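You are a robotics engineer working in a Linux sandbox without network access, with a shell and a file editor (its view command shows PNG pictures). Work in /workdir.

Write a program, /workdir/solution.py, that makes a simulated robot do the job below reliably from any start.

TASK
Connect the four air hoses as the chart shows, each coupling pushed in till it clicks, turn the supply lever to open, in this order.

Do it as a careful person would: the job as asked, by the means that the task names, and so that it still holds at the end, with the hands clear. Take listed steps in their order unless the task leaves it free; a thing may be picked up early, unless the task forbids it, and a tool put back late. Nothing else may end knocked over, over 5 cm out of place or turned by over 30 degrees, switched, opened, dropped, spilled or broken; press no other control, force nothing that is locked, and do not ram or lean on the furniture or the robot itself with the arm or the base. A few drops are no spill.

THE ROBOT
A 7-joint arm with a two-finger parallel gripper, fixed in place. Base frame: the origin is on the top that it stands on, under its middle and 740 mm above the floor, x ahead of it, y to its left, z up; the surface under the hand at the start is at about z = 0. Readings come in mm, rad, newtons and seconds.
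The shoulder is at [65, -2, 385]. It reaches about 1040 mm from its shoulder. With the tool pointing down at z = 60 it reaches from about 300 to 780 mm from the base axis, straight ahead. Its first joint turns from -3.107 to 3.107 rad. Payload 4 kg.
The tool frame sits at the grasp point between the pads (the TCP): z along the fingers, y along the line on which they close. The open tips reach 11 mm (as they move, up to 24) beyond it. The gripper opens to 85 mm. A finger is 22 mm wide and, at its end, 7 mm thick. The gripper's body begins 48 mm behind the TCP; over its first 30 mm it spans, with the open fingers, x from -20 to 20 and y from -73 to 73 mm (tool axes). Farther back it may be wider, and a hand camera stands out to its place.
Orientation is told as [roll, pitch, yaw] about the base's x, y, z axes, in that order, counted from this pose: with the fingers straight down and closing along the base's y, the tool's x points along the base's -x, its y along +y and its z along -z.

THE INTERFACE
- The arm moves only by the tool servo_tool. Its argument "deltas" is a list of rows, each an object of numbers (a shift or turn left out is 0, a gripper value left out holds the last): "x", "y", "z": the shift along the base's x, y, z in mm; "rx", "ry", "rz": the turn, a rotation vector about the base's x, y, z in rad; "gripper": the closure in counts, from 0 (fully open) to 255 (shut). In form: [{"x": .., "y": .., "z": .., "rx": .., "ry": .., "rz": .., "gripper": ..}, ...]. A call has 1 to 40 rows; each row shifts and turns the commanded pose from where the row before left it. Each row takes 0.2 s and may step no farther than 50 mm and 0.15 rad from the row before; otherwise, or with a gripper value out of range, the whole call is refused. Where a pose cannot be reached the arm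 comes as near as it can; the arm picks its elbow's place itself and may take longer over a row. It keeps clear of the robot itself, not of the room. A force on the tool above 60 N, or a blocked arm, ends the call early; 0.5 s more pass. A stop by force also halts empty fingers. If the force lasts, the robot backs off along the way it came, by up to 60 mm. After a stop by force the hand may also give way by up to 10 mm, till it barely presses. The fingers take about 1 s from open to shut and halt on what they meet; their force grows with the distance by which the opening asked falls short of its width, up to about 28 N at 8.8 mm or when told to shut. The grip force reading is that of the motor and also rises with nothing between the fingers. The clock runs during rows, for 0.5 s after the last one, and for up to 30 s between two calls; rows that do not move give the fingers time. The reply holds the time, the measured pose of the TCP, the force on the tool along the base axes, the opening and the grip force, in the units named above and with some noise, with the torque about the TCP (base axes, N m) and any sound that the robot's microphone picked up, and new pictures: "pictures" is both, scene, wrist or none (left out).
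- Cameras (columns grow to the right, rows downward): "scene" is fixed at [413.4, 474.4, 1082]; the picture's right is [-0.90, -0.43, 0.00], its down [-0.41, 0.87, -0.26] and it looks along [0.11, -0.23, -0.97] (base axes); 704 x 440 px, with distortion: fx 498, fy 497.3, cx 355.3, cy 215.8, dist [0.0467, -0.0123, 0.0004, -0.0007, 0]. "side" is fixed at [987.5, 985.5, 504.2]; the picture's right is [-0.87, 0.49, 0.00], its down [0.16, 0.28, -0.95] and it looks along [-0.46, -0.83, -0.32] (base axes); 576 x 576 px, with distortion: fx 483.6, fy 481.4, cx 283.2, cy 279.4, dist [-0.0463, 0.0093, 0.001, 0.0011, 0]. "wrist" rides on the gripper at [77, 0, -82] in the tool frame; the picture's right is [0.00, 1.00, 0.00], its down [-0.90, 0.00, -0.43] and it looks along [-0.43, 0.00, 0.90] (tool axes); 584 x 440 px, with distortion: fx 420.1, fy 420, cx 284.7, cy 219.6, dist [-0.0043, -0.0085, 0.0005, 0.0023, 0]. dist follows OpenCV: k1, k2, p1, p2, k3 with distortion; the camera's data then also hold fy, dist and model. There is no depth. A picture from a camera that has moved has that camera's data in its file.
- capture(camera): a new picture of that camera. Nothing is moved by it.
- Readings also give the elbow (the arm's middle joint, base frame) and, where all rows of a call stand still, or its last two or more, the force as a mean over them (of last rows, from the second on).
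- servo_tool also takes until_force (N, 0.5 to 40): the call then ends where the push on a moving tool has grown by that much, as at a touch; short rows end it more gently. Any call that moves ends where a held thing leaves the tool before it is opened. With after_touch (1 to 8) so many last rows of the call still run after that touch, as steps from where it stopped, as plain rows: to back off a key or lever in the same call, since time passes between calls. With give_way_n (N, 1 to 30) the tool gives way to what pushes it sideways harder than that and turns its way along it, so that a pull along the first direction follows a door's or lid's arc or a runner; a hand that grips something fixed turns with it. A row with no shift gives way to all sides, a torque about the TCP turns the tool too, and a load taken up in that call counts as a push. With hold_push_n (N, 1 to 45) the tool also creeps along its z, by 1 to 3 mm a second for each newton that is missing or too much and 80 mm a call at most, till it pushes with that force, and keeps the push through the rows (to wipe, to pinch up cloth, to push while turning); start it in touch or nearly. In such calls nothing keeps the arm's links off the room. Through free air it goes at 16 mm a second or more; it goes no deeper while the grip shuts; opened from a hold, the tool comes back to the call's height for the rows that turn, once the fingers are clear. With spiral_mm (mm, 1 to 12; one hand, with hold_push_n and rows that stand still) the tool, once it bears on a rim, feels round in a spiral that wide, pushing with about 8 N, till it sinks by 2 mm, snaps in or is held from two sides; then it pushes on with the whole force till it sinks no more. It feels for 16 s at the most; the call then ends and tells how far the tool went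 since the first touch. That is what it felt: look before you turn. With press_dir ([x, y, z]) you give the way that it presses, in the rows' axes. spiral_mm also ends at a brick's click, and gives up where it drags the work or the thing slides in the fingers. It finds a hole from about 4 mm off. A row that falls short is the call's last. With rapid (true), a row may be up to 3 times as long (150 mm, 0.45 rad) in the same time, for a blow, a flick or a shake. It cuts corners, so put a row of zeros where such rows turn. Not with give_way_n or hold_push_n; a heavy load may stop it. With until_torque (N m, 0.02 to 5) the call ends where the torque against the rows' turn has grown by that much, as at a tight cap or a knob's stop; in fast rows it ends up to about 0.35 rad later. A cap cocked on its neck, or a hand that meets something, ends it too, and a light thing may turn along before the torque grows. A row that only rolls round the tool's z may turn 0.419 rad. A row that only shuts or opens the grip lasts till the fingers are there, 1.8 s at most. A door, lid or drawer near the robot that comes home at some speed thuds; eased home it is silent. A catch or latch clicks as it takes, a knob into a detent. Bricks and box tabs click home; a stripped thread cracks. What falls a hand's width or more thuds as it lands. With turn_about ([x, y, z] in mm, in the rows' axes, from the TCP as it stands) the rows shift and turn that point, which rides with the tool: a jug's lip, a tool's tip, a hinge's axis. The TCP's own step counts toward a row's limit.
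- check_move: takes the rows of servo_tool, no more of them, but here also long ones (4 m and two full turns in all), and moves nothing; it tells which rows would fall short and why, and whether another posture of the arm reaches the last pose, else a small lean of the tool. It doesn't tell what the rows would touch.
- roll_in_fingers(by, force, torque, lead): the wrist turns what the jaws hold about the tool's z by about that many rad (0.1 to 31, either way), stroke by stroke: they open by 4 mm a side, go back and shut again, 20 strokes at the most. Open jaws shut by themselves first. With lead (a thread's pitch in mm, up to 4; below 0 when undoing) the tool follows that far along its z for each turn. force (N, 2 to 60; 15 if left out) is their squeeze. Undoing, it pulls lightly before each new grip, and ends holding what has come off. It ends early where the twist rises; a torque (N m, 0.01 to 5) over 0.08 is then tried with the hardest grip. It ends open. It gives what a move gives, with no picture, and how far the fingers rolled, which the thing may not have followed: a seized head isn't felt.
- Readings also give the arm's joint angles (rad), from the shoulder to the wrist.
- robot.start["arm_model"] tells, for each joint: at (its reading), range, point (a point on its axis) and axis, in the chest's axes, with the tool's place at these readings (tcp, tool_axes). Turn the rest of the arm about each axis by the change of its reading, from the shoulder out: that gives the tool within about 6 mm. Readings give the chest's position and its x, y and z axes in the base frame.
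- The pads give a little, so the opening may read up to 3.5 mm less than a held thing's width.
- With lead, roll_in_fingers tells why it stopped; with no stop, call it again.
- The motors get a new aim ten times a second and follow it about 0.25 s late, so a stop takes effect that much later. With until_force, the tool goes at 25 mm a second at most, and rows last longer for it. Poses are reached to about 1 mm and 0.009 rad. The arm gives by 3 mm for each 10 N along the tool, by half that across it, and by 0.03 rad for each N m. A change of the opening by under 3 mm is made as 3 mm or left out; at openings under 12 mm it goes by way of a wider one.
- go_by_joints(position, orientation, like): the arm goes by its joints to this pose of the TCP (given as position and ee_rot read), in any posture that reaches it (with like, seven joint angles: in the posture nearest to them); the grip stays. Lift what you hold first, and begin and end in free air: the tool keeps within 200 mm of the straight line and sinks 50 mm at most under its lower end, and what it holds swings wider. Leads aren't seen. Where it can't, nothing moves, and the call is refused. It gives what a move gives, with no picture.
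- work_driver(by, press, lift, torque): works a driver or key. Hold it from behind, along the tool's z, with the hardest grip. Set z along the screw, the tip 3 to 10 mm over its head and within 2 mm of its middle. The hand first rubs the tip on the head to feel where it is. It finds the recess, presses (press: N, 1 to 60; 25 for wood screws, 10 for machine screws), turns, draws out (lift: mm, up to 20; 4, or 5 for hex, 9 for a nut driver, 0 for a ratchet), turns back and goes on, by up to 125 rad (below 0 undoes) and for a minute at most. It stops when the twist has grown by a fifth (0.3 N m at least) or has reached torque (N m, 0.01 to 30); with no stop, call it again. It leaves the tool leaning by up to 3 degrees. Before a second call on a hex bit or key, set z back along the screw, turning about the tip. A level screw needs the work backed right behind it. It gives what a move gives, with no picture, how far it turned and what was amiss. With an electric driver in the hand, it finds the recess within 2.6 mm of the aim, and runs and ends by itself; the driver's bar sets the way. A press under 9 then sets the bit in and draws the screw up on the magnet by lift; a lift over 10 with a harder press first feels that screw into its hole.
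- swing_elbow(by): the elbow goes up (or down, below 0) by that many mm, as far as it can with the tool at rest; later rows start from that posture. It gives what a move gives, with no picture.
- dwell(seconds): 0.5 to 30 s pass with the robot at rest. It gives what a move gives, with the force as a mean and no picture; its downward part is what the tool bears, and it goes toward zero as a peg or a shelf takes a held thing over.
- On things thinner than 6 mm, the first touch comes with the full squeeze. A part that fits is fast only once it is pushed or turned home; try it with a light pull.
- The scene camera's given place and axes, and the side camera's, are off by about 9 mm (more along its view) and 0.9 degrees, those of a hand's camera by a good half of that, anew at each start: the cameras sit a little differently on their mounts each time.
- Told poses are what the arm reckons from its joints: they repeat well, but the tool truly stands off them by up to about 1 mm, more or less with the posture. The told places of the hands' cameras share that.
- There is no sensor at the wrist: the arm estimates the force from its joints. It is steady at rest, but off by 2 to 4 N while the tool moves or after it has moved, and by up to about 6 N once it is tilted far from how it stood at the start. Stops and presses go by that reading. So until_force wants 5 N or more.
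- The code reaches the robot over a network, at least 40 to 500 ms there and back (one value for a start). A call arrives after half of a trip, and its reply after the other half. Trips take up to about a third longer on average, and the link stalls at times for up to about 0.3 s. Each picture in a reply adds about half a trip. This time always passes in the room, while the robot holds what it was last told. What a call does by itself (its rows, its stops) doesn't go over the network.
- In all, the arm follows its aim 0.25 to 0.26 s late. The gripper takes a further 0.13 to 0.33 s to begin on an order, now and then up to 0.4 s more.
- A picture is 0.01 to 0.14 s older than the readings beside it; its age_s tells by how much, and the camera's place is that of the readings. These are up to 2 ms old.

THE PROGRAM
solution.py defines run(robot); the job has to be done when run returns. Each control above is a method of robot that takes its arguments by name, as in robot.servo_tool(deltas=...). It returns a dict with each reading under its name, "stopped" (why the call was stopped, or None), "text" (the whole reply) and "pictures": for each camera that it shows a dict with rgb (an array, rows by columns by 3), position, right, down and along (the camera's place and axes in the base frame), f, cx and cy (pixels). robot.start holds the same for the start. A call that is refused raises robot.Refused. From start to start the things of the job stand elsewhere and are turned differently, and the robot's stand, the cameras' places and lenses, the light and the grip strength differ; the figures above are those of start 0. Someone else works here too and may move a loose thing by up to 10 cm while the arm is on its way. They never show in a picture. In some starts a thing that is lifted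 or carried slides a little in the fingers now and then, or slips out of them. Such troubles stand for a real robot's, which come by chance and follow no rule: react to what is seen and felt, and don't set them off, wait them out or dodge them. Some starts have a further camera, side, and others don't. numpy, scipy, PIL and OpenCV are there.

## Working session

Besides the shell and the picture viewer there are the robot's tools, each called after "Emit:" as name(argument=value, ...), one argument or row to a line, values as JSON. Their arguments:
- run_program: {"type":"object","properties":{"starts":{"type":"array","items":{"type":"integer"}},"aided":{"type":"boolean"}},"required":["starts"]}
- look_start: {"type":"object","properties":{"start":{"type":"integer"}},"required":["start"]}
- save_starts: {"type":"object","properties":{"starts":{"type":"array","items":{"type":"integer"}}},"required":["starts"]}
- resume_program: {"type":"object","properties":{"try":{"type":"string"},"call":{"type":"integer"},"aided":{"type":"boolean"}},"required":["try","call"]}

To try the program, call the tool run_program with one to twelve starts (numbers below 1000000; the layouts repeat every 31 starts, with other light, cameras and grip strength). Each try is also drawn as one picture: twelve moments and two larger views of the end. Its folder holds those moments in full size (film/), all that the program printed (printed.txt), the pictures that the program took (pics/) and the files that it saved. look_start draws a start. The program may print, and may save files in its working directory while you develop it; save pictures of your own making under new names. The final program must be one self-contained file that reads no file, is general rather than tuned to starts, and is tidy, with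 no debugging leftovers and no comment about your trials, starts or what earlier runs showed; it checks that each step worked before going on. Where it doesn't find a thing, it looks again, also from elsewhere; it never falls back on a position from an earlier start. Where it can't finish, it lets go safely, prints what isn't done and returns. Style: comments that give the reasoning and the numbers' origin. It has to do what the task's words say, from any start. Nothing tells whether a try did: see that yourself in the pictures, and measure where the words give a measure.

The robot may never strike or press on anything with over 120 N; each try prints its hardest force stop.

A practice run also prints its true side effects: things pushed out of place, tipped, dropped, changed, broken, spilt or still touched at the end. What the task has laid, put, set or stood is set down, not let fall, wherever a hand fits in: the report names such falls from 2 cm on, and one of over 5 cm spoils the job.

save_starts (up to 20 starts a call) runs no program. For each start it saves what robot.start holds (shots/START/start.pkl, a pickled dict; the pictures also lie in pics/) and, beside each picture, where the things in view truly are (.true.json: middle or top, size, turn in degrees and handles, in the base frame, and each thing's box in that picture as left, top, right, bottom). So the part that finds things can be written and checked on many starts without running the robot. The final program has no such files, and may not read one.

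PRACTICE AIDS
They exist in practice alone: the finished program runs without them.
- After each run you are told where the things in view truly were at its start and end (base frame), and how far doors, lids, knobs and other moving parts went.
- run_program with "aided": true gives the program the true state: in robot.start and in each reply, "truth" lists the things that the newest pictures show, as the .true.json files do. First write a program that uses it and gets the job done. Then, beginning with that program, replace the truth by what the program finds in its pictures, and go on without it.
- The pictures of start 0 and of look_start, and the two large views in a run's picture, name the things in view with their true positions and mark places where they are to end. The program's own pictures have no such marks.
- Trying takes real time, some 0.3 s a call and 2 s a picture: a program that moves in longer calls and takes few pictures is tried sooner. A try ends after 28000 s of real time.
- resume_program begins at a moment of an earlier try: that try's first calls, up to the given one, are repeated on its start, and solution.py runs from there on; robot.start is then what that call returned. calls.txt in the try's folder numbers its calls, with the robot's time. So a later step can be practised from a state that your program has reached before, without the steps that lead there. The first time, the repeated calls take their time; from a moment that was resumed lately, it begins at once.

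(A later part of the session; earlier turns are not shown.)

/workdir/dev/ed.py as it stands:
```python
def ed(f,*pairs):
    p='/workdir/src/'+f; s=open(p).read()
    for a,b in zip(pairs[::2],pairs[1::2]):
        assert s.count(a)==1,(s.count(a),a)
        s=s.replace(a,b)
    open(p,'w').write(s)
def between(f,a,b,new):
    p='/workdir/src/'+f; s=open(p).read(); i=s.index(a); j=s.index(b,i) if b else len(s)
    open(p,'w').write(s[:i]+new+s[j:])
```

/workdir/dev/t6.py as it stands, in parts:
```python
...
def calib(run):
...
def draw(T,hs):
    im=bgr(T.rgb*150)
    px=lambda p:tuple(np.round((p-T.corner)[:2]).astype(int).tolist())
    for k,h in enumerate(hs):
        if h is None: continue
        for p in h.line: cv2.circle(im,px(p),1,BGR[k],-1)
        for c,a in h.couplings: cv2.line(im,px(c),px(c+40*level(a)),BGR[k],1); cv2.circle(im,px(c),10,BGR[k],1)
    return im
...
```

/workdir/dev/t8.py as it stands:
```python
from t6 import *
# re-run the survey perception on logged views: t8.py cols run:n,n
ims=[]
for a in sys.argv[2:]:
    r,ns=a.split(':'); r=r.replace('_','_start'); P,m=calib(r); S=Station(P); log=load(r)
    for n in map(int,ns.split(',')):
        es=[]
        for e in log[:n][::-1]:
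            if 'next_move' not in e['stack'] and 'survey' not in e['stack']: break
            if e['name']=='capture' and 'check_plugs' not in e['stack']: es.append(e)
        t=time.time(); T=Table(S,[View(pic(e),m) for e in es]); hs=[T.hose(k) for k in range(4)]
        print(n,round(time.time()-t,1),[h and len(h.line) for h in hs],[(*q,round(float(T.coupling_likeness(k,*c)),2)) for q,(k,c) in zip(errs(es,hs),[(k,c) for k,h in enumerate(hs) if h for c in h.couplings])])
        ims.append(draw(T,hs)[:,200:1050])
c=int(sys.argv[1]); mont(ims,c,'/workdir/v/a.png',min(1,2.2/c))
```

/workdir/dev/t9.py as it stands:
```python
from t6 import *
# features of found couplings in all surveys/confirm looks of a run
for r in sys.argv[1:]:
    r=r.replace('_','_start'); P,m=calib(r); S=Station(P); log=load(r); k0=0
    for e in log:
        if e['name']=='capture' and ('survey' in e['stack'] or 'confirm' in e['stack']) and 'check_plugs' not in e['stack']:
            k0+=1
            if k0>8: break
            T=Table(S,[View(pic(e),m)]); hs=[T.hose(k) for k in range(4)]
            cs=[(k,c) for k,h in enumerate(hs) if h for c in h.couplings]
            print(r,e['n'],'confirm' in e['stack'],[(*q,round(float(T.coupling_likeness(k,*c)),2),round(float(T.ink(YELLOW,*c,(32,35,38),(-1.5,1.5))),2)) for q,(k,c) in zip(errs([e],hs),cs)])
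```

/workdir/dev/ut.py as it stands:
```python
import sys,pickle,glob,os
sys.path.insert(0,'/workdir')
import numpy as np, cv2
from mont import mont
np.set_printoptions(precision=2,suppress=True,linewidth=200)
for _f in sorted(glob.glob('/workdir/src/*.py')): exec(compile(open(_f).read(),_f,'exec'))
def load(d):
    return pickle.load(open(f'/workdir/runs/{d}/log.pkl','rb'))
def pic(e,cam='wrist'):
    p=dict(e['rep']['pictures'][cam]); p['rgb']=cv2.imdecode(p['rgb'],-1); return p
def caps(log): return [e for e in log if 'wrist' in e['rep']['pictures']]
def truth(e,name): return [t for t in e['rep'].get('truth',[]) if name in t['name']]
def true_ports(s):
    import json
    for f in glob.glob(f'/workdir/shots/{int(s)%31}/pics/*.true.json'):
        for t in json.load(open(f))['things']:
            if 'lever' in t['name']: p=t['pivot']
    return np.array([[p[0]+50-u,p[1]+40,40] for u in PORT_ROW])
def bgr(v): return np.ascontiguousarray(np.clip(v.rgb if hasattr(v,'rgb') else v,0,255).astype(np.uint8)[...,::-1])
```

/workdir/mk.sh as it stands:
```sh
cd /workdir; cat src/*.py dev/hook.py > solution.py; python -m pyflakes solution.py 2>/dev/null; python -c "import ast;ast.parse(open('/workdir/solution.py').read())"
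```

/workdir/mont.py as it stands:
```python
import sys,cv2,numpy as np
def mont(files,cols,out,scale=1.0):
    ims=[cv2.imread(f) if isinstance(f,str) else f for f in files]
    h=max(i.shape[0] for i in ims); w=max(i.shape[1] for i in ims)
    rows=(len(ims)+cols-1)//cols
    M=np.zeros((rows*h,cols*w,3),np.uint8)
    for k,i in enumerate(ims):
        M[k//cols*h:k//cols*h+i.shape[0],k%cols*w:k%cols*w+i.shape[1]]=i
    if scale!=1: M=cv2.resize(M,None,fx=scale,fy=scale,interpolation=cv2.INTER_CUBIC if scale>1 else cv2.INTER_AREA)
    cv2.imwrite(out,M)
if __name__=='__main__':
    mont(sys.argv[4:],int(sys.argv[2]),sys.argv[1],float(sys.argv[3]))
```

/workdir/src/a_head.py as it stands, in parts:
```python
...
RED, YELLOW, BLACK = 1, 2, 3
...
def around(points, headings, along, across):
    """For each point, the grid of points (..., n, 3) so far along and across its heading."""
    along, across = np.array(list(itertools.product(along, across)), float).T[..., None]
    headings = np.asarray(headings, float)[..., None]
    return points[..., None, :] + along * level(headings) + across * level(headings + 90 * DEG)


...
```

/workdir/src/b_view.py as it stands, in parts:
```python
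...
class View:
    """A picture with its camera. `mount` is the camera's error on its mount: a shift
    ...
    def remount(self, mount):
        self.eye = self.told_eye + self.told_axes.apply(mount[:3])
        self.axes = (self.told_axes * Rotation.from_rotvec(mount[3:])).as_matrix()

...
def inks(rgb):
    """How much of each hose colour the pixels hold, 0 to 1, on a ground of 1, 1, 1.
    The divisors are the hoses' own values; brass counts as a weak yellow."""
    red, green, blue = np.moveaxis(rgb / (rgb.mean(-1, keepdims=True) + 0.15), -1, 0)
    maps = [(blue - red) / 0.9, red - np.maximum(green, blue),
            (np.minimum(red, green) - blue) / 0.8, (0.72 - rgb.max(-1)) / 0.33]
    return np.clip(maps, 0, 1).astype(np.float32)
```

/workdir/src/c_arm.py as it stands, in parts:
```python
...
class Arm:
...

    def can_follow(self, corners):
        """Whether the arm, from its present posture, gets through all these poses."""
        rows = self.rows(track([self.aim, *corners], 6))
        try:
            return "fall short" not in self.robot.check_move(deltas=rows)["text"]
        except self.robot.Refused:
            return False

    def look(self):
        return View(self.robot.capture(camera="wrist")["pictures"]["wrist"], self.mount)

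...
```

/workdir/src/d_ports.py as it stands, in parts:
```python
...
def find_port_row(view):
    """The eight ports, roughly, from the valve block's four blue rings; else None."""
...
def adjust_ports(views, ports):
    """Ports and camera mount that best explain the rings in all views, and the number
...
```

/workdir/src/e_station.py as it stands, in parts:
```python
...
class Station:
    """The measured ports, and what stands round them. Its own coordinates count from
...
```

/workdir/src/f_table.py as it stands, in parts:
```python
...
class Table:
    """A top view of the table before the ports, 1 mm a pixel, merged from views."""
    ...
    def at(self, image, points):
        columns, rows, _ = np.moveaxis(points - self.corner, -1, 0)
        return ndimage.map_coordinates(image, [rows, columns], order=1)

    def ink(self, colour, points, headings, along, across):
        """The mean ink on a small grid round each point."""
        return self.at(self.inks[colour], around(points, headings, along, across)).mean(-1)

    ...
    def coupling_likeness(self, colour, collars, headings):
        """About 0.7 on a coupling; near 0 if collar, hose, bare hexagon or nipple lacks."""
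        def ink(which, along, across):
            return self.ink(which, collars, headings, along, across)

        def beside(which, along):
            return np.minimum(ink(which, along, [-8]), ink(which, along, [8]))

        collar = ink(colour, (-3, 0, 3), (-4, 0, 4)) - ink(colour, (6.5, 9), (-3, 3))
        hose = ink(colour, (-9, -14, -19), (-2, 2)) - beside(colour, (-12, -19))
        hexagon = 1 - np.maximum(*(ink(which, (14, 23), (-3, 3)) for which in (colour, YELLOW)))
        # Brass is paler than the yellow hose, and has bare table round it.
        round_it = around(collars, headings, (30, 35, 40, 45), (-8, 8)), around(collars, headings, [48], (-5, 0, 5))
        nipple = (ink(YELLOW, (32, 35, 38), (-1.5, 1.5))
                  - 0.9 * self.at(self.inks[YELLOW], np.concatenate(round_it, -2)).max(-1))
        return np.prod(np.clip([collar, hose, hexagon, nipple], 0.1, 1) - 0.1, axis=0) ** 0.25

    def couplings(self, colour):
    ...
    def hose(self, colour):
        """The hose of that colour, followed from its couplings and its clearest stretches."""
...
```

```bash
cd /workdir/dev; python - <<'E'
from ed import *
between('f_table.py','        # Brass is paler','        return np.prod(','''        # Brass stays under 0.7, unlike a yellow collar, and has bare table round it.
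        rim = np.maximum(yellowest((30, 35, 40, 45), (-8, 8)), yellowest([48], (-5, 0, 5)))
        nipple = (ink(YELLOW, (32, 35, 38), (-1.5, 1.5)) - 0.9 * rim
                  - 2 * np.maximum(yellowest((32, 35, 38), (-3, 0, 3)) - 0.7, 0))
''')
ed('f_table.py','''        collar = ink(colour, (-3, 0, 3)''','''        def yellowest(along, across):
            return self.at(self.inks[YELLOW], around(collars, headings, along, across)).max(-1)

        collar = ink(colour, (-3, 0, 3)''','About 0.7 on a coupling','About 0.55 on a coupling')
E
sh ../mk.sh; python t9.py 015_0 015_10 | cut -c1-200; python t8.py 2 015_0:39,65
```

```text
015_start0 26 True [(2, 1.3, -0.7, 0.57, 0.48), (3, 0.4, -0.6, 0.65, 0.47)]
015_start0 41 True [(0, -1.2, 1.6, 0.63, 0.48)]
015_start0 67 True [(0, 6.5, -6.8, 0.42, 0.82), (1, 0.4, -0.4, 0.55, 0.49), (2, 2.2, -0.2, 0.54, 0.39)]
015_start0 82 True []
015_start0 97 True [(0, 1.5, -0.0, 0.53, 0.28), (3, -1.0, 0.3, 0.64, 0.55)]
015_start0 112 True []
015_start0 127 True [(3, -0.0, 0.8, 0.58, 0.48)]
015_start0 142 True [(0, 1.0, 0.4, 0.53, 0.29), (3, -0.3, 0.2, 0.63, 0.56)]
015_start10 26 True [(0, 0.4, 0.8, 0.61, 0.45), (2, -0.9, 0.2, 0.59, 0.5)]
015_start10 41 True [(3, -1.6, 1.4, 0.54, 0.48)]
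015_start10 78 True [(0, 0.7, -0.8, 0.63, 0.49)]
015_start10 93 True []
015_start10 108 True [(1, -0.0, 0.6, 0.57, 0.45), (2, 0.5, 0.2, 0.62, 0.47)]
015_start10 123 True [(1, 0.6, -0.3, 0.51, 0.31)]
015_start10 138 True [(1, -1.6, -0.4, 0.56, 0.45), (2, 2.2, 0.5, 0.59, 0.41)]
015_start10 153 True [(3, -0.9, -0.7, 0.68, 0.48)]
39 0.8 [50, 50, 50, 50] [(0, -0.1, -0.9, 0.54), (0, -0.1, 1.6, 0.5), (1, 0.3, -0.6, 0.5), (1, -0.8, 1.6, 0.47), (2, 1.2, -0.9, 0.49), (2, -1.0, 1.3, 0.47), (3, 1.6, 0.7, 0.61)]
65 0.9 [50, 50, 50, 50] [(0, 4.6, -8.0, 0.42), (1, 0.6, -0.8, 0.5), (1, -0.3, 1.4, 0.46), (2, 1.3, -0.1, 0.5), (2, -0.3, 1.3, 0.48), (3, 1.4, 0.9, 0.59), (3, 0.7, 0.2, 0.42)]
```

```bash
cd /workdir/dev; python - <<'E'
from t6 import *
r='015_start0'; P,m=calib(r); S=Station(P); log=load(r); e=log[66]
T=Table(S,[View(pic(e),m)]); hs=[T.hose(k) for k in range(4)]
c,a=hs[0].couplings[0]; x,y=(c-T.corner)[:2].astype(int)
sl=np.s_[y-60:y+60,x-70:x+70]
ims=[bgr(T.rgb*150)[sl],draw(T,hs)[sl],np.dstack([T.inks[2][sl]*255]*3).astype(np.uint8)]
cv2.imwrite('/workdir/v/a.png',cv2.resize(np.hstack(ims),None,fx=3.5,fy=3.5,interpolation=cv2.INTER_CUBIC))
E
```

```text
(no output)
```

View /workdir/v/a.png

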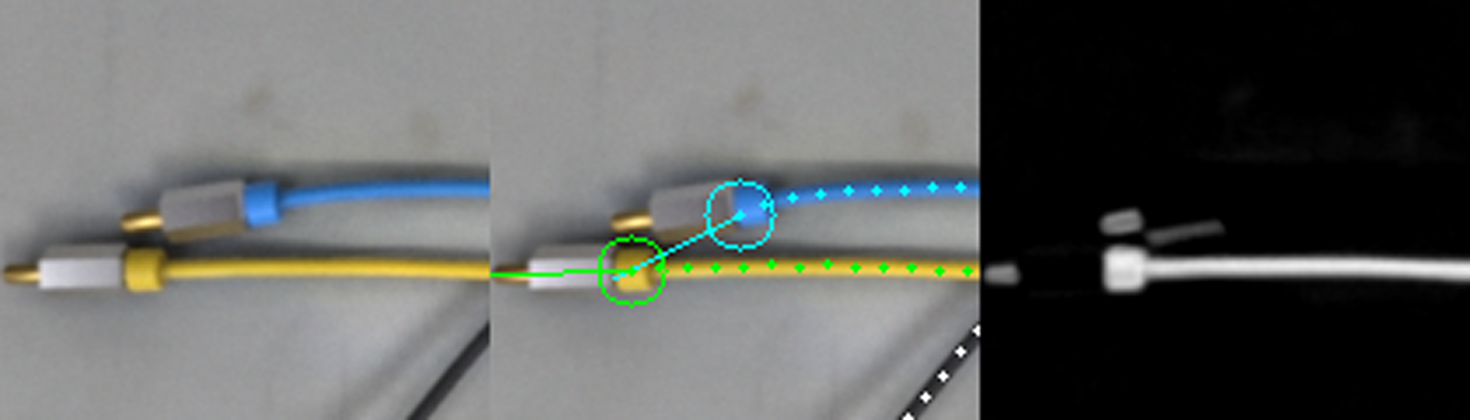

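```bash
cd /workdir/dev; python - <<'E'
from ed import *
ed('f_table.py','- 2 * np.maximum(yellowest((32, 35, 38), (-3, 0, 3)) - 0.7, 0)','- 4 * np.maximum(yellowest((32, 35, 38), (-3, 0, 3)) - 0.72, 0)')
between('c_arm.py','    def can_follow','    def look(self)','')
E
sh ../mk.sh; python t9.py 015_0 015_13 | cut -c1-200
```

```text
015_start0 26 True [(2, 1.3, -0.7, 0.57, 0.48), (3, 0.4, -0.6, 0.65, 0.47)]
015_start0 41 True [(0, -1.2, 1.6, 0.63, 0.48)]
015_start0 67 True [(0, 0.9, 1.4, 0.5, 0.25), (1, 0.4, -0.4, 0.55, 0.49), (2, 2.2, -0.2, 0.54, 0.39)]
015_start0 82 True []
015_start0 97 True [(0, 1.5, -0.0, 0.53, 0.28), (3, -1.0, 0.3, 0.64, 0.55)]
015_start0 112 True []
015_start0 127 True [(3, -0.0, 0.8, 0.58, 0.48)]
015_start0 142 True [(0, 1.0, 0.4, 0.53, 0.29), (3, -0.3, 0.2, 0.63, 0.56)]
015_start13 26 True [(3, 0.1, 0.4, 0.67, 0.47)]
015_start13 51 True [(0, -1.8, -0.7, 0.57, 0.43), (3, -1.1, 0.2, 0.66, 0.46)]
015_start13 74 True [(0, 0.7, 0.4, 0.61, 0.47)]
015_start13 100 True [(0, -1.1, -0.6, 0.59, 0.43), (2, 1.3, -0.4, 0.49, 0.33)]
015_start13 125 True [(2, -0.7, -0.0, 0.56, 0.43)]
015_start13 149 True [(2, -0.7, 1.7, 0.5, 0.35)]
015_start13 158 True []
015_start13 167 True [(2, 0.1, 1.3, 0.6, 0.46)]
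```

Emit:
run_program(
  starts=[0,10,13,1,3,16],
  aided=true,
)

```text
start 0: the program ran to its end; ended at 636 s after 378 calls; force stops 0; side effects: none; picture: runs/016_start0/film.png
truly, at the start (base frame, mm): blue air hose middle [549.0, 205.0, 3.0]; blue hose coupling middle [761.0, 194.0, 7.0], turned -93.0 degrees; blue hose coupling middle [337.0, 220.0, 7.0], turned -93.0 degrees; black air hose middle [428.0, 171.0, 3.0]; black hose coupling middle [640.0, 169.0, 7.0], turned -90.0 degrees; black hose coupling middle [215.0, 168.0, 7.0], turned -90.0 degrees; red air hose middle [511.0, 327.0, 3.0]; red hose coupling middle [724.0, 328.0, 7.0], turned -90.0 degrees; red hose coupling middle [299.0, 330.0, 7.0], turned -90.0 degrees; yellow air hose middle [459.0, 245.0, 3.0]; yellow hose coupling middle [672.0, 237.0, 7.0], turned -92.0 degrees; yellow hose coupling middle [247.0, 250.0, 7.0], turned -92.0 degrees; supply lever middle [421.0, 70.0, 108.0], turned to 0.0 degrees (shut 0.0, open 90.0)
truly, at the end (base frame, mm): blue air hose middle [504.0, 182.0, 30.0]; blue hose coupling middle [630.0, 119.0, 40.0], turned -179.0 degrees; blue hose coupling middle [506.0, 120.0, 40.0], turned 3.0 degrees; black air hose middle [547.0, 215.0, 27.0]; black hose coupling middle [431.0, 119.0, 40.0], turned -179.0 degrees; black hose coupling middle [670.0, 120.0, 40.0], turned 3.0 degrees; red air hose middle [368.0, 221.0, 23.0]; red hose coupling middle [469.0, 119.0, 40.0], turned -180.0 degrees; red hose coupling middle [270.0, 120.0, 40.0], turned 0.0 degrees; yellow air hose middle [327.0, 221.0, 20.0]; yellow hose coupling middle [394.0, 120.0, 40.0], turned 179.0 degrees; yellow hose coupling middle [230.0, 120.0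, 40.0], turned 0.0 degrees; supply lever middle [400.0, 91.0, 108.0], turned to 90.0 degrees (shut 0.0, open 90.0); piping chart middle [827.0, -14.0, 133.0], turned -165.0 degrees
truly, parts that move: supply lever turns from 0 (shut) to 90 (open) degrees: 0 at the start, 0 to 90 on the way, 90 at the end
All four hoses are connected as the chart shows, and the supply is open.
real 720 cpu 26

start 10: the program ran to its end; ended at 651 s after 405 calls; force stops 0; side effects: none; picture: runs/016_start10/film.png
truly, at the start (base frame, mm): blue air hose middle [522.0, 230.0, 3.0]; blue hose coupling middle [726.0, 288.0, 7.0], turned -74.0 degrees; blue hose coupling middle [317.0, 172.0, 7.0], turned -69.0 degrees; black air hose middle [739.0, 151.0, 3.0]; black hose coupling middle [941.0, 86.0, 7.0], turned -107.0 degrees; black hose coupling middle [537.0, 217.0, 7.0], turned -106.0 degrees; red air hose middle [554.0, 357.0, 3.0]; red hose coupling middle [765.0, 376.0, 7.0], turned -85.0 degrees; red hose coupling middle [342.0, 341.0, 7.0], turned -85.0 degrees; yellow air hose middle [595.0, 163.0, 4.0]; yellow hose coupling middle [808.0, 166.0, 7.0], turned -89.0 degrees; yellow hose coupling middle [384.0, 182.0, 8.0], turned 73.0 degrees; supply lever middle [571.0, 70.0, 108.0], turned to 0.0 degrees (shut 0.0, open 90.0)
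truly, at the end (base frame, mm): blue air hose middle [725.0, 226.0, 22.0]; blue hose coupling middle [780.0, 119.0, 40.0], turned -179.0 degrees; blue hose coupling middle [657.0, 119.0, 40.0], turned 1.0 degrees; black air hose middle [690.0, 211.0, 19.0]; black hose coupling middle [820.0, 119.0, 40.0], turned -174.0 degrees; black hose coupling middle [581.0, 120.0, 40.0], turned 1.0 degrees; red air hose middle [508.0, 219.0, 24.0]; red hose coupling middle [420.0, 120.0, 40.0], turned -179.0 degrees; red hose coupling middle [619.0, 119.0, 40.0], turned 1.0 degrees; yellow air hose middle [460.0, 226.0, 22.0]; yellow hose coupling middle [543.0, 119.0, 40.0], turned 180.0 degrees; yellow hose coupling middle [380.0, 120.0, 40.0], turned -180.0 degrees; supply lever middle [550.0, 91.0, 108.0], turned to 90.0 degrees (shut 0.0, open 90.0)
truly, parts that move: supply lever turns from 0 (shut) to 90 (open) degrees: 0 at the start, 0 to 90 on the way, 90 at the end
All four hoses are connected as the chart shows, and the supply is open.
real 727 cpu 31

start 13: the program ran to its end; ended at 421 s after 260 calls; force stops 0; side effects: none; picture: runs/016_start13/film.png
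truly, at the start (base frame, mm): blue air hose middle [490.0, 280.0, 5.0]; blue hose coupling middle [701.0, 294.0, 7.0], turned -89.0 degrees; blue hose coupling middle [285.0, 232.0, 7.0], turned -68.0 degrees; black air hose middle [402.0, 165.0, 3.0]; black hose coupling middle [612.0, 197.0, 7.0], turned -81.0 degrees; black hose coupling middle [192.0, 130.0, 7.0], turned -81.0 degrees; red air hose middle [363.0, 373.0, 3.0]; red hose coupling middle [575.0, 382.0, 7.0], turned -88.0 degrees; red hose coupling middle [150.0, 367.0, 7.0], turned -88.0 degrees; yellow air hose middle [333.0, 280.0, 3.0]; yellow hose coupling middle [543.0, 246.0, 7.0], turned -98.0 degrees; yellow hose coupling middle [123.0, 309.0, 7.0], turned -96.0 degrees; supply lever middle [371.0, 70.0, 108.0], turned to 0.0 degrees (shut 0.0, open 90.0)
truly, at the end (base frame, mm): blue air hose middle [516.0, 228.0, 21.0]; blue hose coupling middle [580.0, 119.0, 40.0], turned -180.0 degrees; blue hose coupling middle [457.0, 120.0, 40.0], turned 1.0 degrees; black air hose middle [498.0, 215.0, 21.0]; black hose coupling middle [620.0, 119.0, 40.0], turned -178.0 degrees; black hose coupling middle [381.0, 120.0, 40.0], turned 1.0 degrees; red air hose middle [317.0, 222.0, 25.0]; red hose coupling middle [419.0, 120.0, 40.0], turned 179.0 degrees; red hose coupling middle [220.0, 120.0, 40.0], turned 0.0 degrees; yellow air hose middle [259.0, 226.0, 21.0]; yellow hose coupling middle [343.0, 120.0, 40.0], turned -179.0 degrees; yellow hose coupling middle [180.0, 120.0, 40.0], turned 0.0 degrees; supply lever middle [350.0, 91.0, 108.0], turned to 90.0 degrees (shut 0.0, open 90.0); piping chart middle [765.0, -35.0, 133.0], turned -171.0 degrees
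truly, parts that move: supply lever turns from 0 (shut) to 90 (open) degrees: 0 at the start, 0 to 90 on the way, 90 at the end
All four hoses are connected as the chart shows, and the supply is open.
real 446 cpu 14

start 1: the program ran to its end; ended at 529 s after 337 calls; force stops 0; side effects: none; picture: runs/016_start1/film.png
truly, at the start (base frame, mm): blue air hose middle [647.0, 168.0, 3.0]; blue hose coupling middle [858.0, 195.0, 7.0], turned -87.0 degrees; blue hose coupling middle [436.0, 143.0, 7.0], turned -87.0 degrees; black air hose middle [582.0, 160.0, 5.0]; black hose coupling middle [792.0, 133.0, 7.0], turned -101.0 degrees; black hose coupling middle [370.0, 166.0, 7.0], turned -89.0 degrees; red air hose middle [515.0, 350.0, 3.0]; red hose coupling middle [726.0, 372.0, 7.0], turned -85.0 degrees; red hose coupling middle [303.0, 332.0, 7.0], turned -85.0 degrees; yellow air hose middle [491.0, 277.0, 3.0]; yellow hose coupling middle [703.0, 267.0, 7.0], turned -92.0 degrees; yellow hose coupling middle [278.0, 284.0, 7.0], turned -92.0 degrees; supply lever middle [521.0, 70.0, 108.0], turned to 0.0 degrees (shut 0.0, open 90.0)
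truly, at the end (base frame, mm): blue air hose middle [684.0, 222.0, 23.0]; blue hose coupling middle [607.0, 119.0, 40.0], turned -179.0 degrees; blue hose coupling middle [730.0, 119.0, 40.0], turned -1.0 degrees; black air hose middle [655.0, 214.0, 30.0]; black hose coupling middle [531.0, 120.0, 40.0], turned 179.0 degrees; black hose coupling middle [770.0, 119.0, 40.0], turned 180.0 degrees; red air hose middle [468.0, 222.0, 28.0]; red hose coupling middle [569.0, 119.0, 40.0], turned -179.0 degrees; red hose coupling middle [370.0, 120.0, 40.0], turned -1.0 degrees; yellow air hose middle [438.0, 179.0, 20.0]; yellow hose coupling middle [330.0, 120.0, 40.0], turned 179.0 degrees; yellow hose coupling middle [493.0, 120.0, 40.0], turned -5.0 degrees; supply lever middle [500.0, 91.0, 108.0], turned to 90.0 degrees (shut 0.0, open 90.0)
truly, parts that move: supply lever turns from 0 (shut) to 90 (open) degrees: 0 at the start, 0 to 90 on the way, 90 at the end
All four hoses are connected as the chart shows, and the supply is open.
real 565 cpu 23

start 3: the program ran to its end; ended at 70 s after 46 calls; force stops 0; side effects: none; picture: runs/016_start3/film.png
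truly, at the start (base frame, mm): blue air hose middle [644.0, 171.0, 3.0]; blue hose coupling middle [856.0, 166.0, 7.0], turned -92.0 degrees; blue hose coupling middle [431.0, 179.0, 7.0], turned -92.0 degrees; black air hose middle [661.0, 89.0, 3.0]; black hose coupling middle [870.0, 126.0, 7.0], turned -79.0 degrees; black hose coupling middle [452.0, 49.0, 7.0], turned -79.0 degrees; red air hose middle [623.0, 243.0, 3.0]; red hose coupling middle [835.0, 241.0, 7.0], turned -91.0 degrees; red hose coupling middle [410.0, 249.0, 7.0], turned -91.0 degrees; yellow air hose middle [498.0, 118.0, 3.0]; yellow hose coupling middle [711.0, 112.0, 7.0], turned -91.0 degrees; yellow hose coupling middle [286.0, 121.0, 7.0], turned -91.0 degrees; supply lever middle [571.0, -30.0, 108.0], turned to 0.0 degrees (shut 0.0, open 90.0)
truly, at the end (base frame, mm): blue air hose middle [644.0, 171.0, 3.0]; blue hose coupling middle [856.0, 166.0, 7.0], turned -92.0 degrees; blue hose coupling middle [431.0, 179.0, 7.0], turned -92.0 degrees; black air hose middle [661.0, 89.0, 3.0]; black hose coupling middle [870.0, 126.0, 7.0], turned -79.0 degrees; black hose coupling middle [452.0, 49.0, 7.0], turned -79.0 degrees; red air hose middle [623.0, 243.0, 3.0]; red hose coupling middle [835.0, 241.0, 7.0], turned -91.0 degrees; red hose coupling middle [410.0, 249.0, 7.0], turned -91.0 degrees; yellow air hose middle [498.0, 118.0, 3.0]; yellow hose coupling middle [711.0, 112.0, 7.0], turned -91.0 degrees; yellow hose coupling middle [286.0, 121.0, 7.0], turned -91.0 degrees; supply lever middle [571.0, -30.0, 108.0], turned to 0.0 degrees (shut 0.0, open 90.0); piping chart middle [974.0, -150.0, 133.0], turned -174.0 degrees
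truly, parts that move: supply lever turns from 0 (shut) to 90 (open) degrees: 0 at the start, 0 to 0 on the way, 0 at the end
Stopped: not all ports could be measured. Not done: port DOWN, port UP, port 1, port 2, port 3, port 4, port OUT, port IN, the supply lever.
real 57 cpu 2

start 16: the program ran to its end; ended at 1520 s after 742 calls; force stops 0; side effects: none; picture: runs/016_start16/film.png
truly, at the start (base frame, mm): blue air hose middle [282.0, 224.0, 3.0]; blue hose coupling middle [494.0, 216.0, 7.0], turned -93.0 degrees; blue hose coupling middle [70.0, 235.0, 7.0], turned -93.0 degrees; black air hose middle [529.0, 112.0, 3.0]; black hose coupling middle [737.0, 69.0, 7.0], turned -101.0 degrees; black hose coupling middle [320.0, 150.0, 7.0], turned -101.0 degrees; red air hose middle [388.0, 303.0, 3.0]; red hose coupling middle [600.0, 286.0, 7.0], turned -95.0 degrees; red hose coupling middle [176.0, 325.0, 7.0], turned -95.0 degrees; yellow air hose middle [351.0, 84.0, 3.0]; yellow hose coupling middle [563.0, 93.0, 7.0], turned -87.0 degrees; yellow hose coupling middle [139.0, 72.0, 7.0], turned -87.0 degrees; supply lever middle [371.0, 20.0, 108.0], turned to 0.0 degrees (shut 0.0, open 90.0)
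truly, at the end (base frame, mm): blue air hose middle [465.0, 152.0, 25.0]; blue hose coupling middle [457.0, 70.0, 40.0], turned 1.0 degrees; blue hose coupling middle [579.0, 70.0, 40.0], turned 2.0 degrees; black air hose middle [498.0, 165.0, 20.0]; black hose coupling middle [620.0, 70.0, 40.0], turned -178.0 degrees; black hose coupling middle [381.0, 69.0, 40.0], turned 179.0 degrees; red air hose middle [317.0, 172.0, 30.0]; red hose coupling middle [419.0, 69.0, 40.0], turned 179.0 degrees; red hose coupling middle [220.0, 69.0, 40.0], turned 0.0 degrees; yellow air hose middle [297.0, 164.0, 26.0]; yellow hose coupling middle [181.0, 70.0, 40.0], turned 179.0 degrees; yellow hose coupling middle [343.0, 70.0, 40.0], turned -1.0 degrees; supply lever middle [350.0, 41.0, 108.0], turned to 90.0 degrees (shut 0.0, open 90.0)
truly, parts that move: supply lever turns from 0 (shut) to 90 (open) degrees: 0 at the start, 0 to 90 on the way, 90 at the end
All four hoses are connected as the chart shows, and the supply is open.
real 1720 cpu 75
```

```bash
cd /workdir; for s in 0 10 1 16; do echo == $s; grep -E "PLAN|fail" runs/016_start$s/notes.txt | cut -c1-170; done; cat dev/pl.py dev/sh.py dev/calls.py dev/ut.py
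```

```text
== 0
24 30.7 PLAN [('blu', 1, 119), ('red', 6, 221), ('yel', 7, 144), ('bla', None, 3)] -> ('black', None)
43 66.7 PLAN [('blu', 1, 119), ('red', 6, 221), ('yel', 7, 144), ('bla', 0, 278)] -> ('blue', 1)
72 115.3 PLAN [('blu', None, -55), ('red', 6, 221), ('yel', 5, 186), ('bla', 0, 278)] -> ('blue', None)
89 148.2 PLAN [('blu', None, -47), ('red', 6, 263), ('yel', 5, 140), ('bla', None, 251)] -> ('blue', None)
106 177.0 PLAN [('blu', 2, -54), ('red', 6, 270), ('yel', 7, 144), ('bla', None, 237)] -> ('blue', 2)
134 222.7 PLAN [('red', 6, 266), ('yel', 7, 204), ('bla', 0, 345)] -> ('yellow', 7)
160 265.7 PLAN [('red', 6, 266), ('yel', 5, -57), ('bla', None, 237)] -> ('yellow', 5)
189 311.3 PLAN [('blu', None, -51), ('red', 6, 264), ('bla', None, 236)] -> ('blue', None)
206 345.1 PLAN [('blu', 1, -53), ('red', 6, 265), ('bla', None, 237)] -> ('blue', 1)
231 387.3 PLAN [('red', 6, 264), ('bla', None, 237)] -> ('black', None)
248 415.9 PLAN [('red', 3, 246), ('bla', 0, 317)] -> ('red', 3)
271 454.5 PLAN [('red', 6, -57), ('bla', 0, 340)] -> ('red', 6)
296 497.3 PLAN [('bla', 0, 261)] -> ('black', 0)
325 548.2 PLAN [('bla', None, -55)] -> ('black', None)
340 576.8 PLAN [('bla', 4, -57)] -> ('black', 4)
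== 10
24 29.9 PLAN [('blu', 2, 158), ('red', 6, 256), ('yel', None, -8), ('bla', 4, 156)] -> ('yellow', None)
41 61.4 PLAN [('blu', 1, 175), ('red', None, 181), ('yel', 7, 286), ('bla', 4, 117)] -> ('black', 4)
70 109.8 PLAN [('blu', 1, 175), ('red', None, 181), ('yel', 7, 285), ('bla', None, -32)] -> ('black', None)
89 145.2 PLAN [('blu', 2, 179), ('red', None, 181), ('yel', 7, 285), ('bla', None, -53)] -> ('black', None)
111 184.7 PLAN [('blu', 1, 184), ('red', None, 189), ('yel', 7, 285), ('bla', 0, -41)] -> ('black', 0)
142 235.3 PLAN [('blu', 1, 184), ('red', None, 188), ('yel', 7, 286)] -> ('blue', 1)
168 277.4 PLAN [('blu', None, -17), ('red', None, 188), ('yel', 7, 260)] -> ('blue', None)
183 303.7 PLAN [('blu', 2, -57), ('red', None, 188), ('yel', 5, 211)] -> ('blue', 2)
209 340.3 PLAN [('red', None, 188), ('yel', 5, 211)] -> ('red', None)
226 369.2 PLAN [('red', 6, 320), ('yel', 5, 210)] -> ('yellow', 5)
253 413.4 PLAN [('red', 6, 320), ('yel', 7, -56)] -> ('yellow', 7)
281 458.1 PLAN [('red', 6, 320)] -> ('red', 6)
294 480.3 carry failed 11.6 24, -0.04]
305 499.9 PLAN [('red', 6, 273)] -> ('red', 6)
341 550.5 PLAN [('red', 3, -50)] -> ('red', 3)
356 577.5 carry failed 11.6  0.01, -0.13]
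365 593.0 PLAN [('red', 3, -57)] -> ('red', 3)
== 1
24 29.6 PLAN [('blu', None, 55), ('red', 6, 246), ('yel', 7, 170), ('bla', None, 4)] -> ('black', None)
39 56.5 PLAN [('blu', None, 20), ('red', None, 180), ('yel', 5, 201), ('bla', 0, 248)] -> ('blue', None)
54 82.5 PLAN [('blu', 2, 116), ('red', None, 174), ('yel', 5, 201), ('bla', 0, 306)] -> ('blue', 2)
78 121.6 PLAN [('blu', 1, -49), ('red', None, 174), ('yel', 5, 201), ('bla', 0, 305)] -> ('blue', 1)
109 174.6 PLAN [('red', None, 215), ('yel', None, 166), ('bla', 4, 276)] -> ('yellow', None)
124 201.9 PLAN [('red', 6, 291), ('yel', 7, 269), ('bla', 4, 284)] -> ('yellow', 7)
146 233.8 PLAN [('red', 6, 291), ('yel', 5, -51), ('bla', 4, 275)] -> ('yellow', 5)
180 291.3 PLAN [('red', 6, 291), ('bla', 4, 275)] -> ('black', 4)
212 340.7 PLAN [('red', 6, 245), ('bla', 0, -45)] -> ('black', 0)
264 418.4 PLAN [('red', 6, 246)] -> ('red', 6)
297 467.3 PLAN [('red', 3, -56)] -> ('red', 3)
== 16
24 39.9 PLAN [('blu', 1, 174), ('red', 6, 246), ('yel', None, -1), ('bla', 4, 81)] -> ('yellow', None)
39 70.8 PLAN [('blu', 1, 174), ('red', 6, 246), ('yel', 5, 160), ('bla', None, 36)] -> ('black', None)
57 109.3 PLAN [('blu', None, 116), ('red', 6, 250), ('yel', 5, 216), ('bla', 4, 345)] -> ('blue', None)
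76 153.7 PLAN [('blu', 2, 323), ('red', 6, 297), ('yel', 5, 215), ('bla', 4, 345)] -> ('yellow', 5)
105 215.8 PLAN [('blu', 1, 358), ('red', 6, 302), ('yel', None, -56), ('bla', 4, 342)] -> ('yellow', None)
124 256.4 PLAN [('blu', 1, 357), ('red', 6, 296), ('yel', None, -54), ('bla', 4, 287)] -> ('yellow', None)
145 298.4 PLAN [('blu', 1, 357), ('red', 6, 296), ('yel', None, -57), ('bla', 0, 261)] -> ('yellow', None)
164 335.8 PLAN [('blu', 1, 359), ('red', 6, 296), ('yel', None, -54), ('bla', 0, 231)] -> ('yellow', None)
185 378.0 PLAN [('blu', 1, 359), ('red', 6, 296), ('yel', None, -57), ('bla', 0, 233)] -> ('yellow', None)
204 415.9 PLAN [('blu', 1, 358), ('red', 6, 296), ('yel', None, -54), ('bla', 0, 215)] -> ('yellow', None)
225 456.9 PLAN [('blu', 1, 358), ('red', 6, 296), ('yel', None, -57), ('bla', 0, 212)] -> ('yellow', None)
244 495.1 PLAN [('blu', 1, 358), ('red', 6, 296), ('yel', None, -54), ('bla', 4, 242)] -> ('yellow', None)
265 539.6 PLAN [('blu', 1, 359), ('red', 6, 296), ('yel', None, -57), ('bla', 4, 241)] -> ('yellow', None)
284 579.0 PLAN [('blu', 1, 358), ('red', 6, 296), ('yel', None, -54), ('bla', 4, 239)] -> ('yellow', None)
305 622.8 PLAN [('blu', 1, 358), ('red', 6, 296), ('yel', None, -57), ('bla', 4, 236)] -> ('yellow', None)
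324 660.3 PLAN [('blu', 1, 358), ('red', 6, 296), ('yel', None, -54), ('bla', 4, 234)] -> ('yellow', None)
345 704.2 PLAN [('blu', 1, 359), ('red', 6, 296), ('yel', None, -57), ('bla', 4, 234)] -> ('yellow', None)
364 742.5 PLAN [('blu', 2, 323), ('red', 6, 296), ('yel', None, -54), ('bla', 4, 236)] -> ('yellow', None)
385 785.9 PLAN [('blu', 1, 359), ('red', 6, 296), ('yel', None, -57), ('bla', 4, 235)] -> ('yellow', None)
404 823.8 PLAN [('blu', 1, 359), ('red', 6, 295), ('yel', None, -54), ('bla', 4, 233)] -> ('yellow', None)
425 865.7 PLAN [('blu', 1, 358), ('red', 6, 296), ('yel', None, -57), ('bla', 4, 233)] -> ('yellow', None)
443 899.9 PLAN [('blu', 1, 357), ('red', 6, 295), ('yel', None, -54), ('bla', 4, 228)] -> ('yellow', None)
462 939.7 PLAN [('blu', 1, 359), ('red', 6, 250), ('yel', None, -57), ('bla', 4, 231)] -> ('yellow', None)
481 976.1 PLAN [('blu', 1, 358), ('red', 6, 250), ('yel', None, -53), ('bla', 4, 231)] -> ('yellow', None)
502 1018.2 PLAN [('blu', 1, 358), ('red', 6, 302), ('yel', None, -56), ('bla', 4, 212)] -> ('yellow', None)
523 1057.4 PLAN [('blu', 1, 358), ('red', 6, 303), ('yel', 7, -51), ('bla', 4, 212)] -> ('yellow', 7)
552 1120.8 PLAN [('blu', 2, 327), ('red', 6, 294), ('bla', 0, 207)] -> ('black', 0)
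579 1175.4 PLAN [('blu', 1, 305), ('red', 3, 249), ('bla', None, -54)] -> ('black', None)
600 1222.9 PLAN [('blu', 2, 286), ('red', 3, 301), ('bla', 4, -55)] -> ('black', 4)
626 1276.9 PLAN [('blu', 2, 286), ('red', 3, 288)] -> ('blue', 2)
652 1332.1 PLAN [('blu', 1, -51), ('red', 3, 289)] -> ('blue', 1)
677 1383.3 PLAN [('red', 6, 228)] -> ('red', 6)
703 1444.3 PLAN [('red', 3, -57)] -> ('red', 3)
from ut import *
# pl.py cols run:n,n,n ... montage of the plan pictures
ims=[]
for a in sys.argv[2:]:
    r,ns=a.split(':'); r=r.replace('_','_start')
    fs=sorted(glob.glob(f'/workdir/runs/{r}/plan*.png')) if ns=='*' else [f'/workdir/runs/{r}/plan{int(n):03d}.png' for n in ns.split(',')]
    ims+=[cv2.imread(f)[:,200:1050] for f in fs]
c=int(sys.argv[1]); mont(ims,c,'/workdir/v/a.png',min(1,2.2/c))
from ut import *
# sh.py RUN cols n n n ... : montage of the pictures of these calls
log=load(sys.argv[1]); ims=[]
for e in log:
    if str(e['n']) in sys.argv[4:]:
        for c in e['rep']['pictures']:
            im=bgr(pic(e,c)['rgb']); cv2.putText(im,str(e['n']),(5,20),0,.7,(0,255,255),2); ims.append(im)
mont(ims,int(sys.argv[2]),'/workdir/v/a.png',float(sys.argv[3]))
from ut import *
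log=load(sys.argv[1]); a,b=int(sys.argv[2]),int(sys.argv[3])
for e in log:
    if a<=e['n']<=b:
        r=e['rep']; st='/'.join(x for x in e['stack'] if x not in('send','<genexpr>','move','run','look','<module>','main'))[:40]
        if 'position' in r:
            d=e['args'].get('deltas',[]); tot=np.round([sum(x.get(k,0) for x in d) for k in 'xyz'],1)
            print(e['n'],st,r['time_s'],len(d),tot,r['position'],r['ee_rot'],'F',r['wrist_force'],'w',r['gripper_width'],r['finger_force'],r.get('heard',''),r['stopped'] or '',[v for k,v in r.items() if 'reach' in k] or '', r['joint angles'] if len(sys.argv)>4 else '')
        else: print(e['n'],st,e['name'],r['text'][:150])
import sys,pickle,glob,os
sys.path.insert(0,'/workdir')
import numpy as np, cv2
from mont import mont
np.set_printoptions(precision=2,suppress=True,linewidth=200)
for _f in sorted(glob.glob('/workdir/src/*.py')): exec(compile(open(_f).read(),_f,'exec'))
def load(d):
    return pickle.load(open(f'/workdir/runs/{d}/log.pkl','rb'))
def pic(e,cam='wrist'):
    p=dict(e['rep']['pictures'][cam]); p['rgb']=cv2.imdecode(p['rgb'],-1); return p
def caps(log): return [e for e in log if 'wrist' in e['rep']['pictures']]
def truth(e,name): return [t for t in e['rep'].get('truth',[]) if name in t['name']]
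def true_ports(s):
    import json
    for f in glob.glob(f'/workdir/shots/{int(s)%31}/pics/*.true.json'):
        for t in json.load(open(f))['things']:
            if 'lever' in t['name']: p=t['pivot']
    return np.array([[p[0]+50-u,p[1]+40,40] for u in PORT_ROW])
def bgr(v): return np.ascontiguousarray(np.clip(v.rgb if hasattr(v,'rgb') else v,0,255).astype(np.uint8)[...,::-1])
```

```bash
cd /workdir/dev; python - <<'E'
from t6 import *
run='016_start3'
c=caps(load(run)); vs=[View(pic(e),np.zeros(6)) for e in c]
print([e['n'] for e in c])
P=find_port_row(vs[0]); print(P)
for _ in range(2):
    P,m,n=adjust_ports(vs[:8],P)
    for v in vs: v.remount(m)
    print(n,P-true_ports(3))
E
python sh.py 016_start3 4 0.6 2 4 6 8 10 12 14 16
```

```text
[3, 5, 7, 9, 11, 13, 15, 17, 19, 21, 23, 25, 27, 29, 31, 33, 35, 37, 39, 41, 43, 45]
[[832.33  -2.71  40.  ]
 [792.33  -2.69  40.  ]
 [669.33  -2.61  40.  ]
 [631.33  -2.59  40.  ]
 [593.33  -2.57  40.  ]
 [555.33  -2.55  40.  ]
 [432.33  -2.47  40.  ]
 [392.33  -2.45  40.  ]]
[0 0 0 0 0 0 0 0] [[ 12.33 -12.71   0.  ]
 [ 12.33 -12.69   0.  ]
 [ 12.33 -12.61   0.  ]
 [ 12.33 -12.59   0.  ]
 [ 12.33 -12.57  -0.  ]
 [ 12.33 -12.55  -0.  ]
 [ 12.33 -12.47  -0.  ]
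 [ 12.33 -12.45  -0.  ]]
[0 0 0 0 0 0 0 0] [[ 12.33 -12.71   0.  ]
 [ 12.33 -12.69   0.  ]
 [ 12.33 -12.61   0.  ]
 [ 12.33 -12.59   0.  ]
 [ 12.33 -12.57  -0.  ]
 [ 12.33 -12.55  -0.  ]
 [ 12.33 -12.47  -0.  ]
 [ 12.33 -12.45  -0.  ]]Traceback (most recent call last):
  File "/workdir/dev/sh.py", line 8, in <module>
    mont(ims,int(sys.argv[2]),'/workdir/v/a.png',float(sys.argv[3]))
    ~~~~^^^^^^^^^^^^^^^^^^^^^^^^^^^^^^^^^^^^^^^^^^^^^^^^^^^^^^^^^^^^
  File "/workdir/mont.py", line 4, in mont
    h=max(i.shape[0] for i in ims); w=max(i.shape[1] for i in ims)
ValueError: max() iterable argument is empty
```

View /workdir/v/a.png

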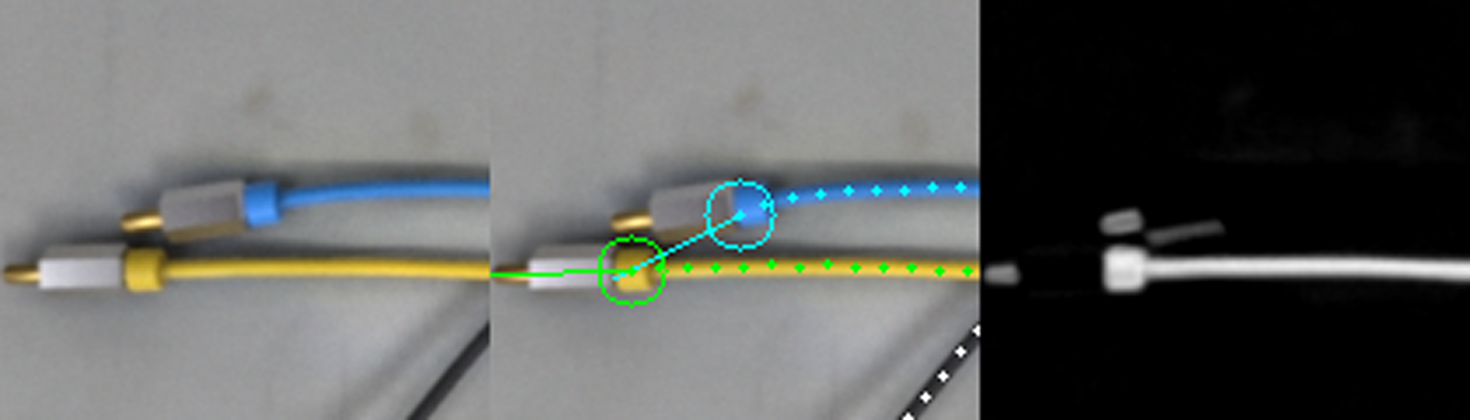

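```bash
cd /workdir/dev; python pl.py 3 016_16:24,39,57,76,105,124,145,164,523
```

```text
(no output)
```

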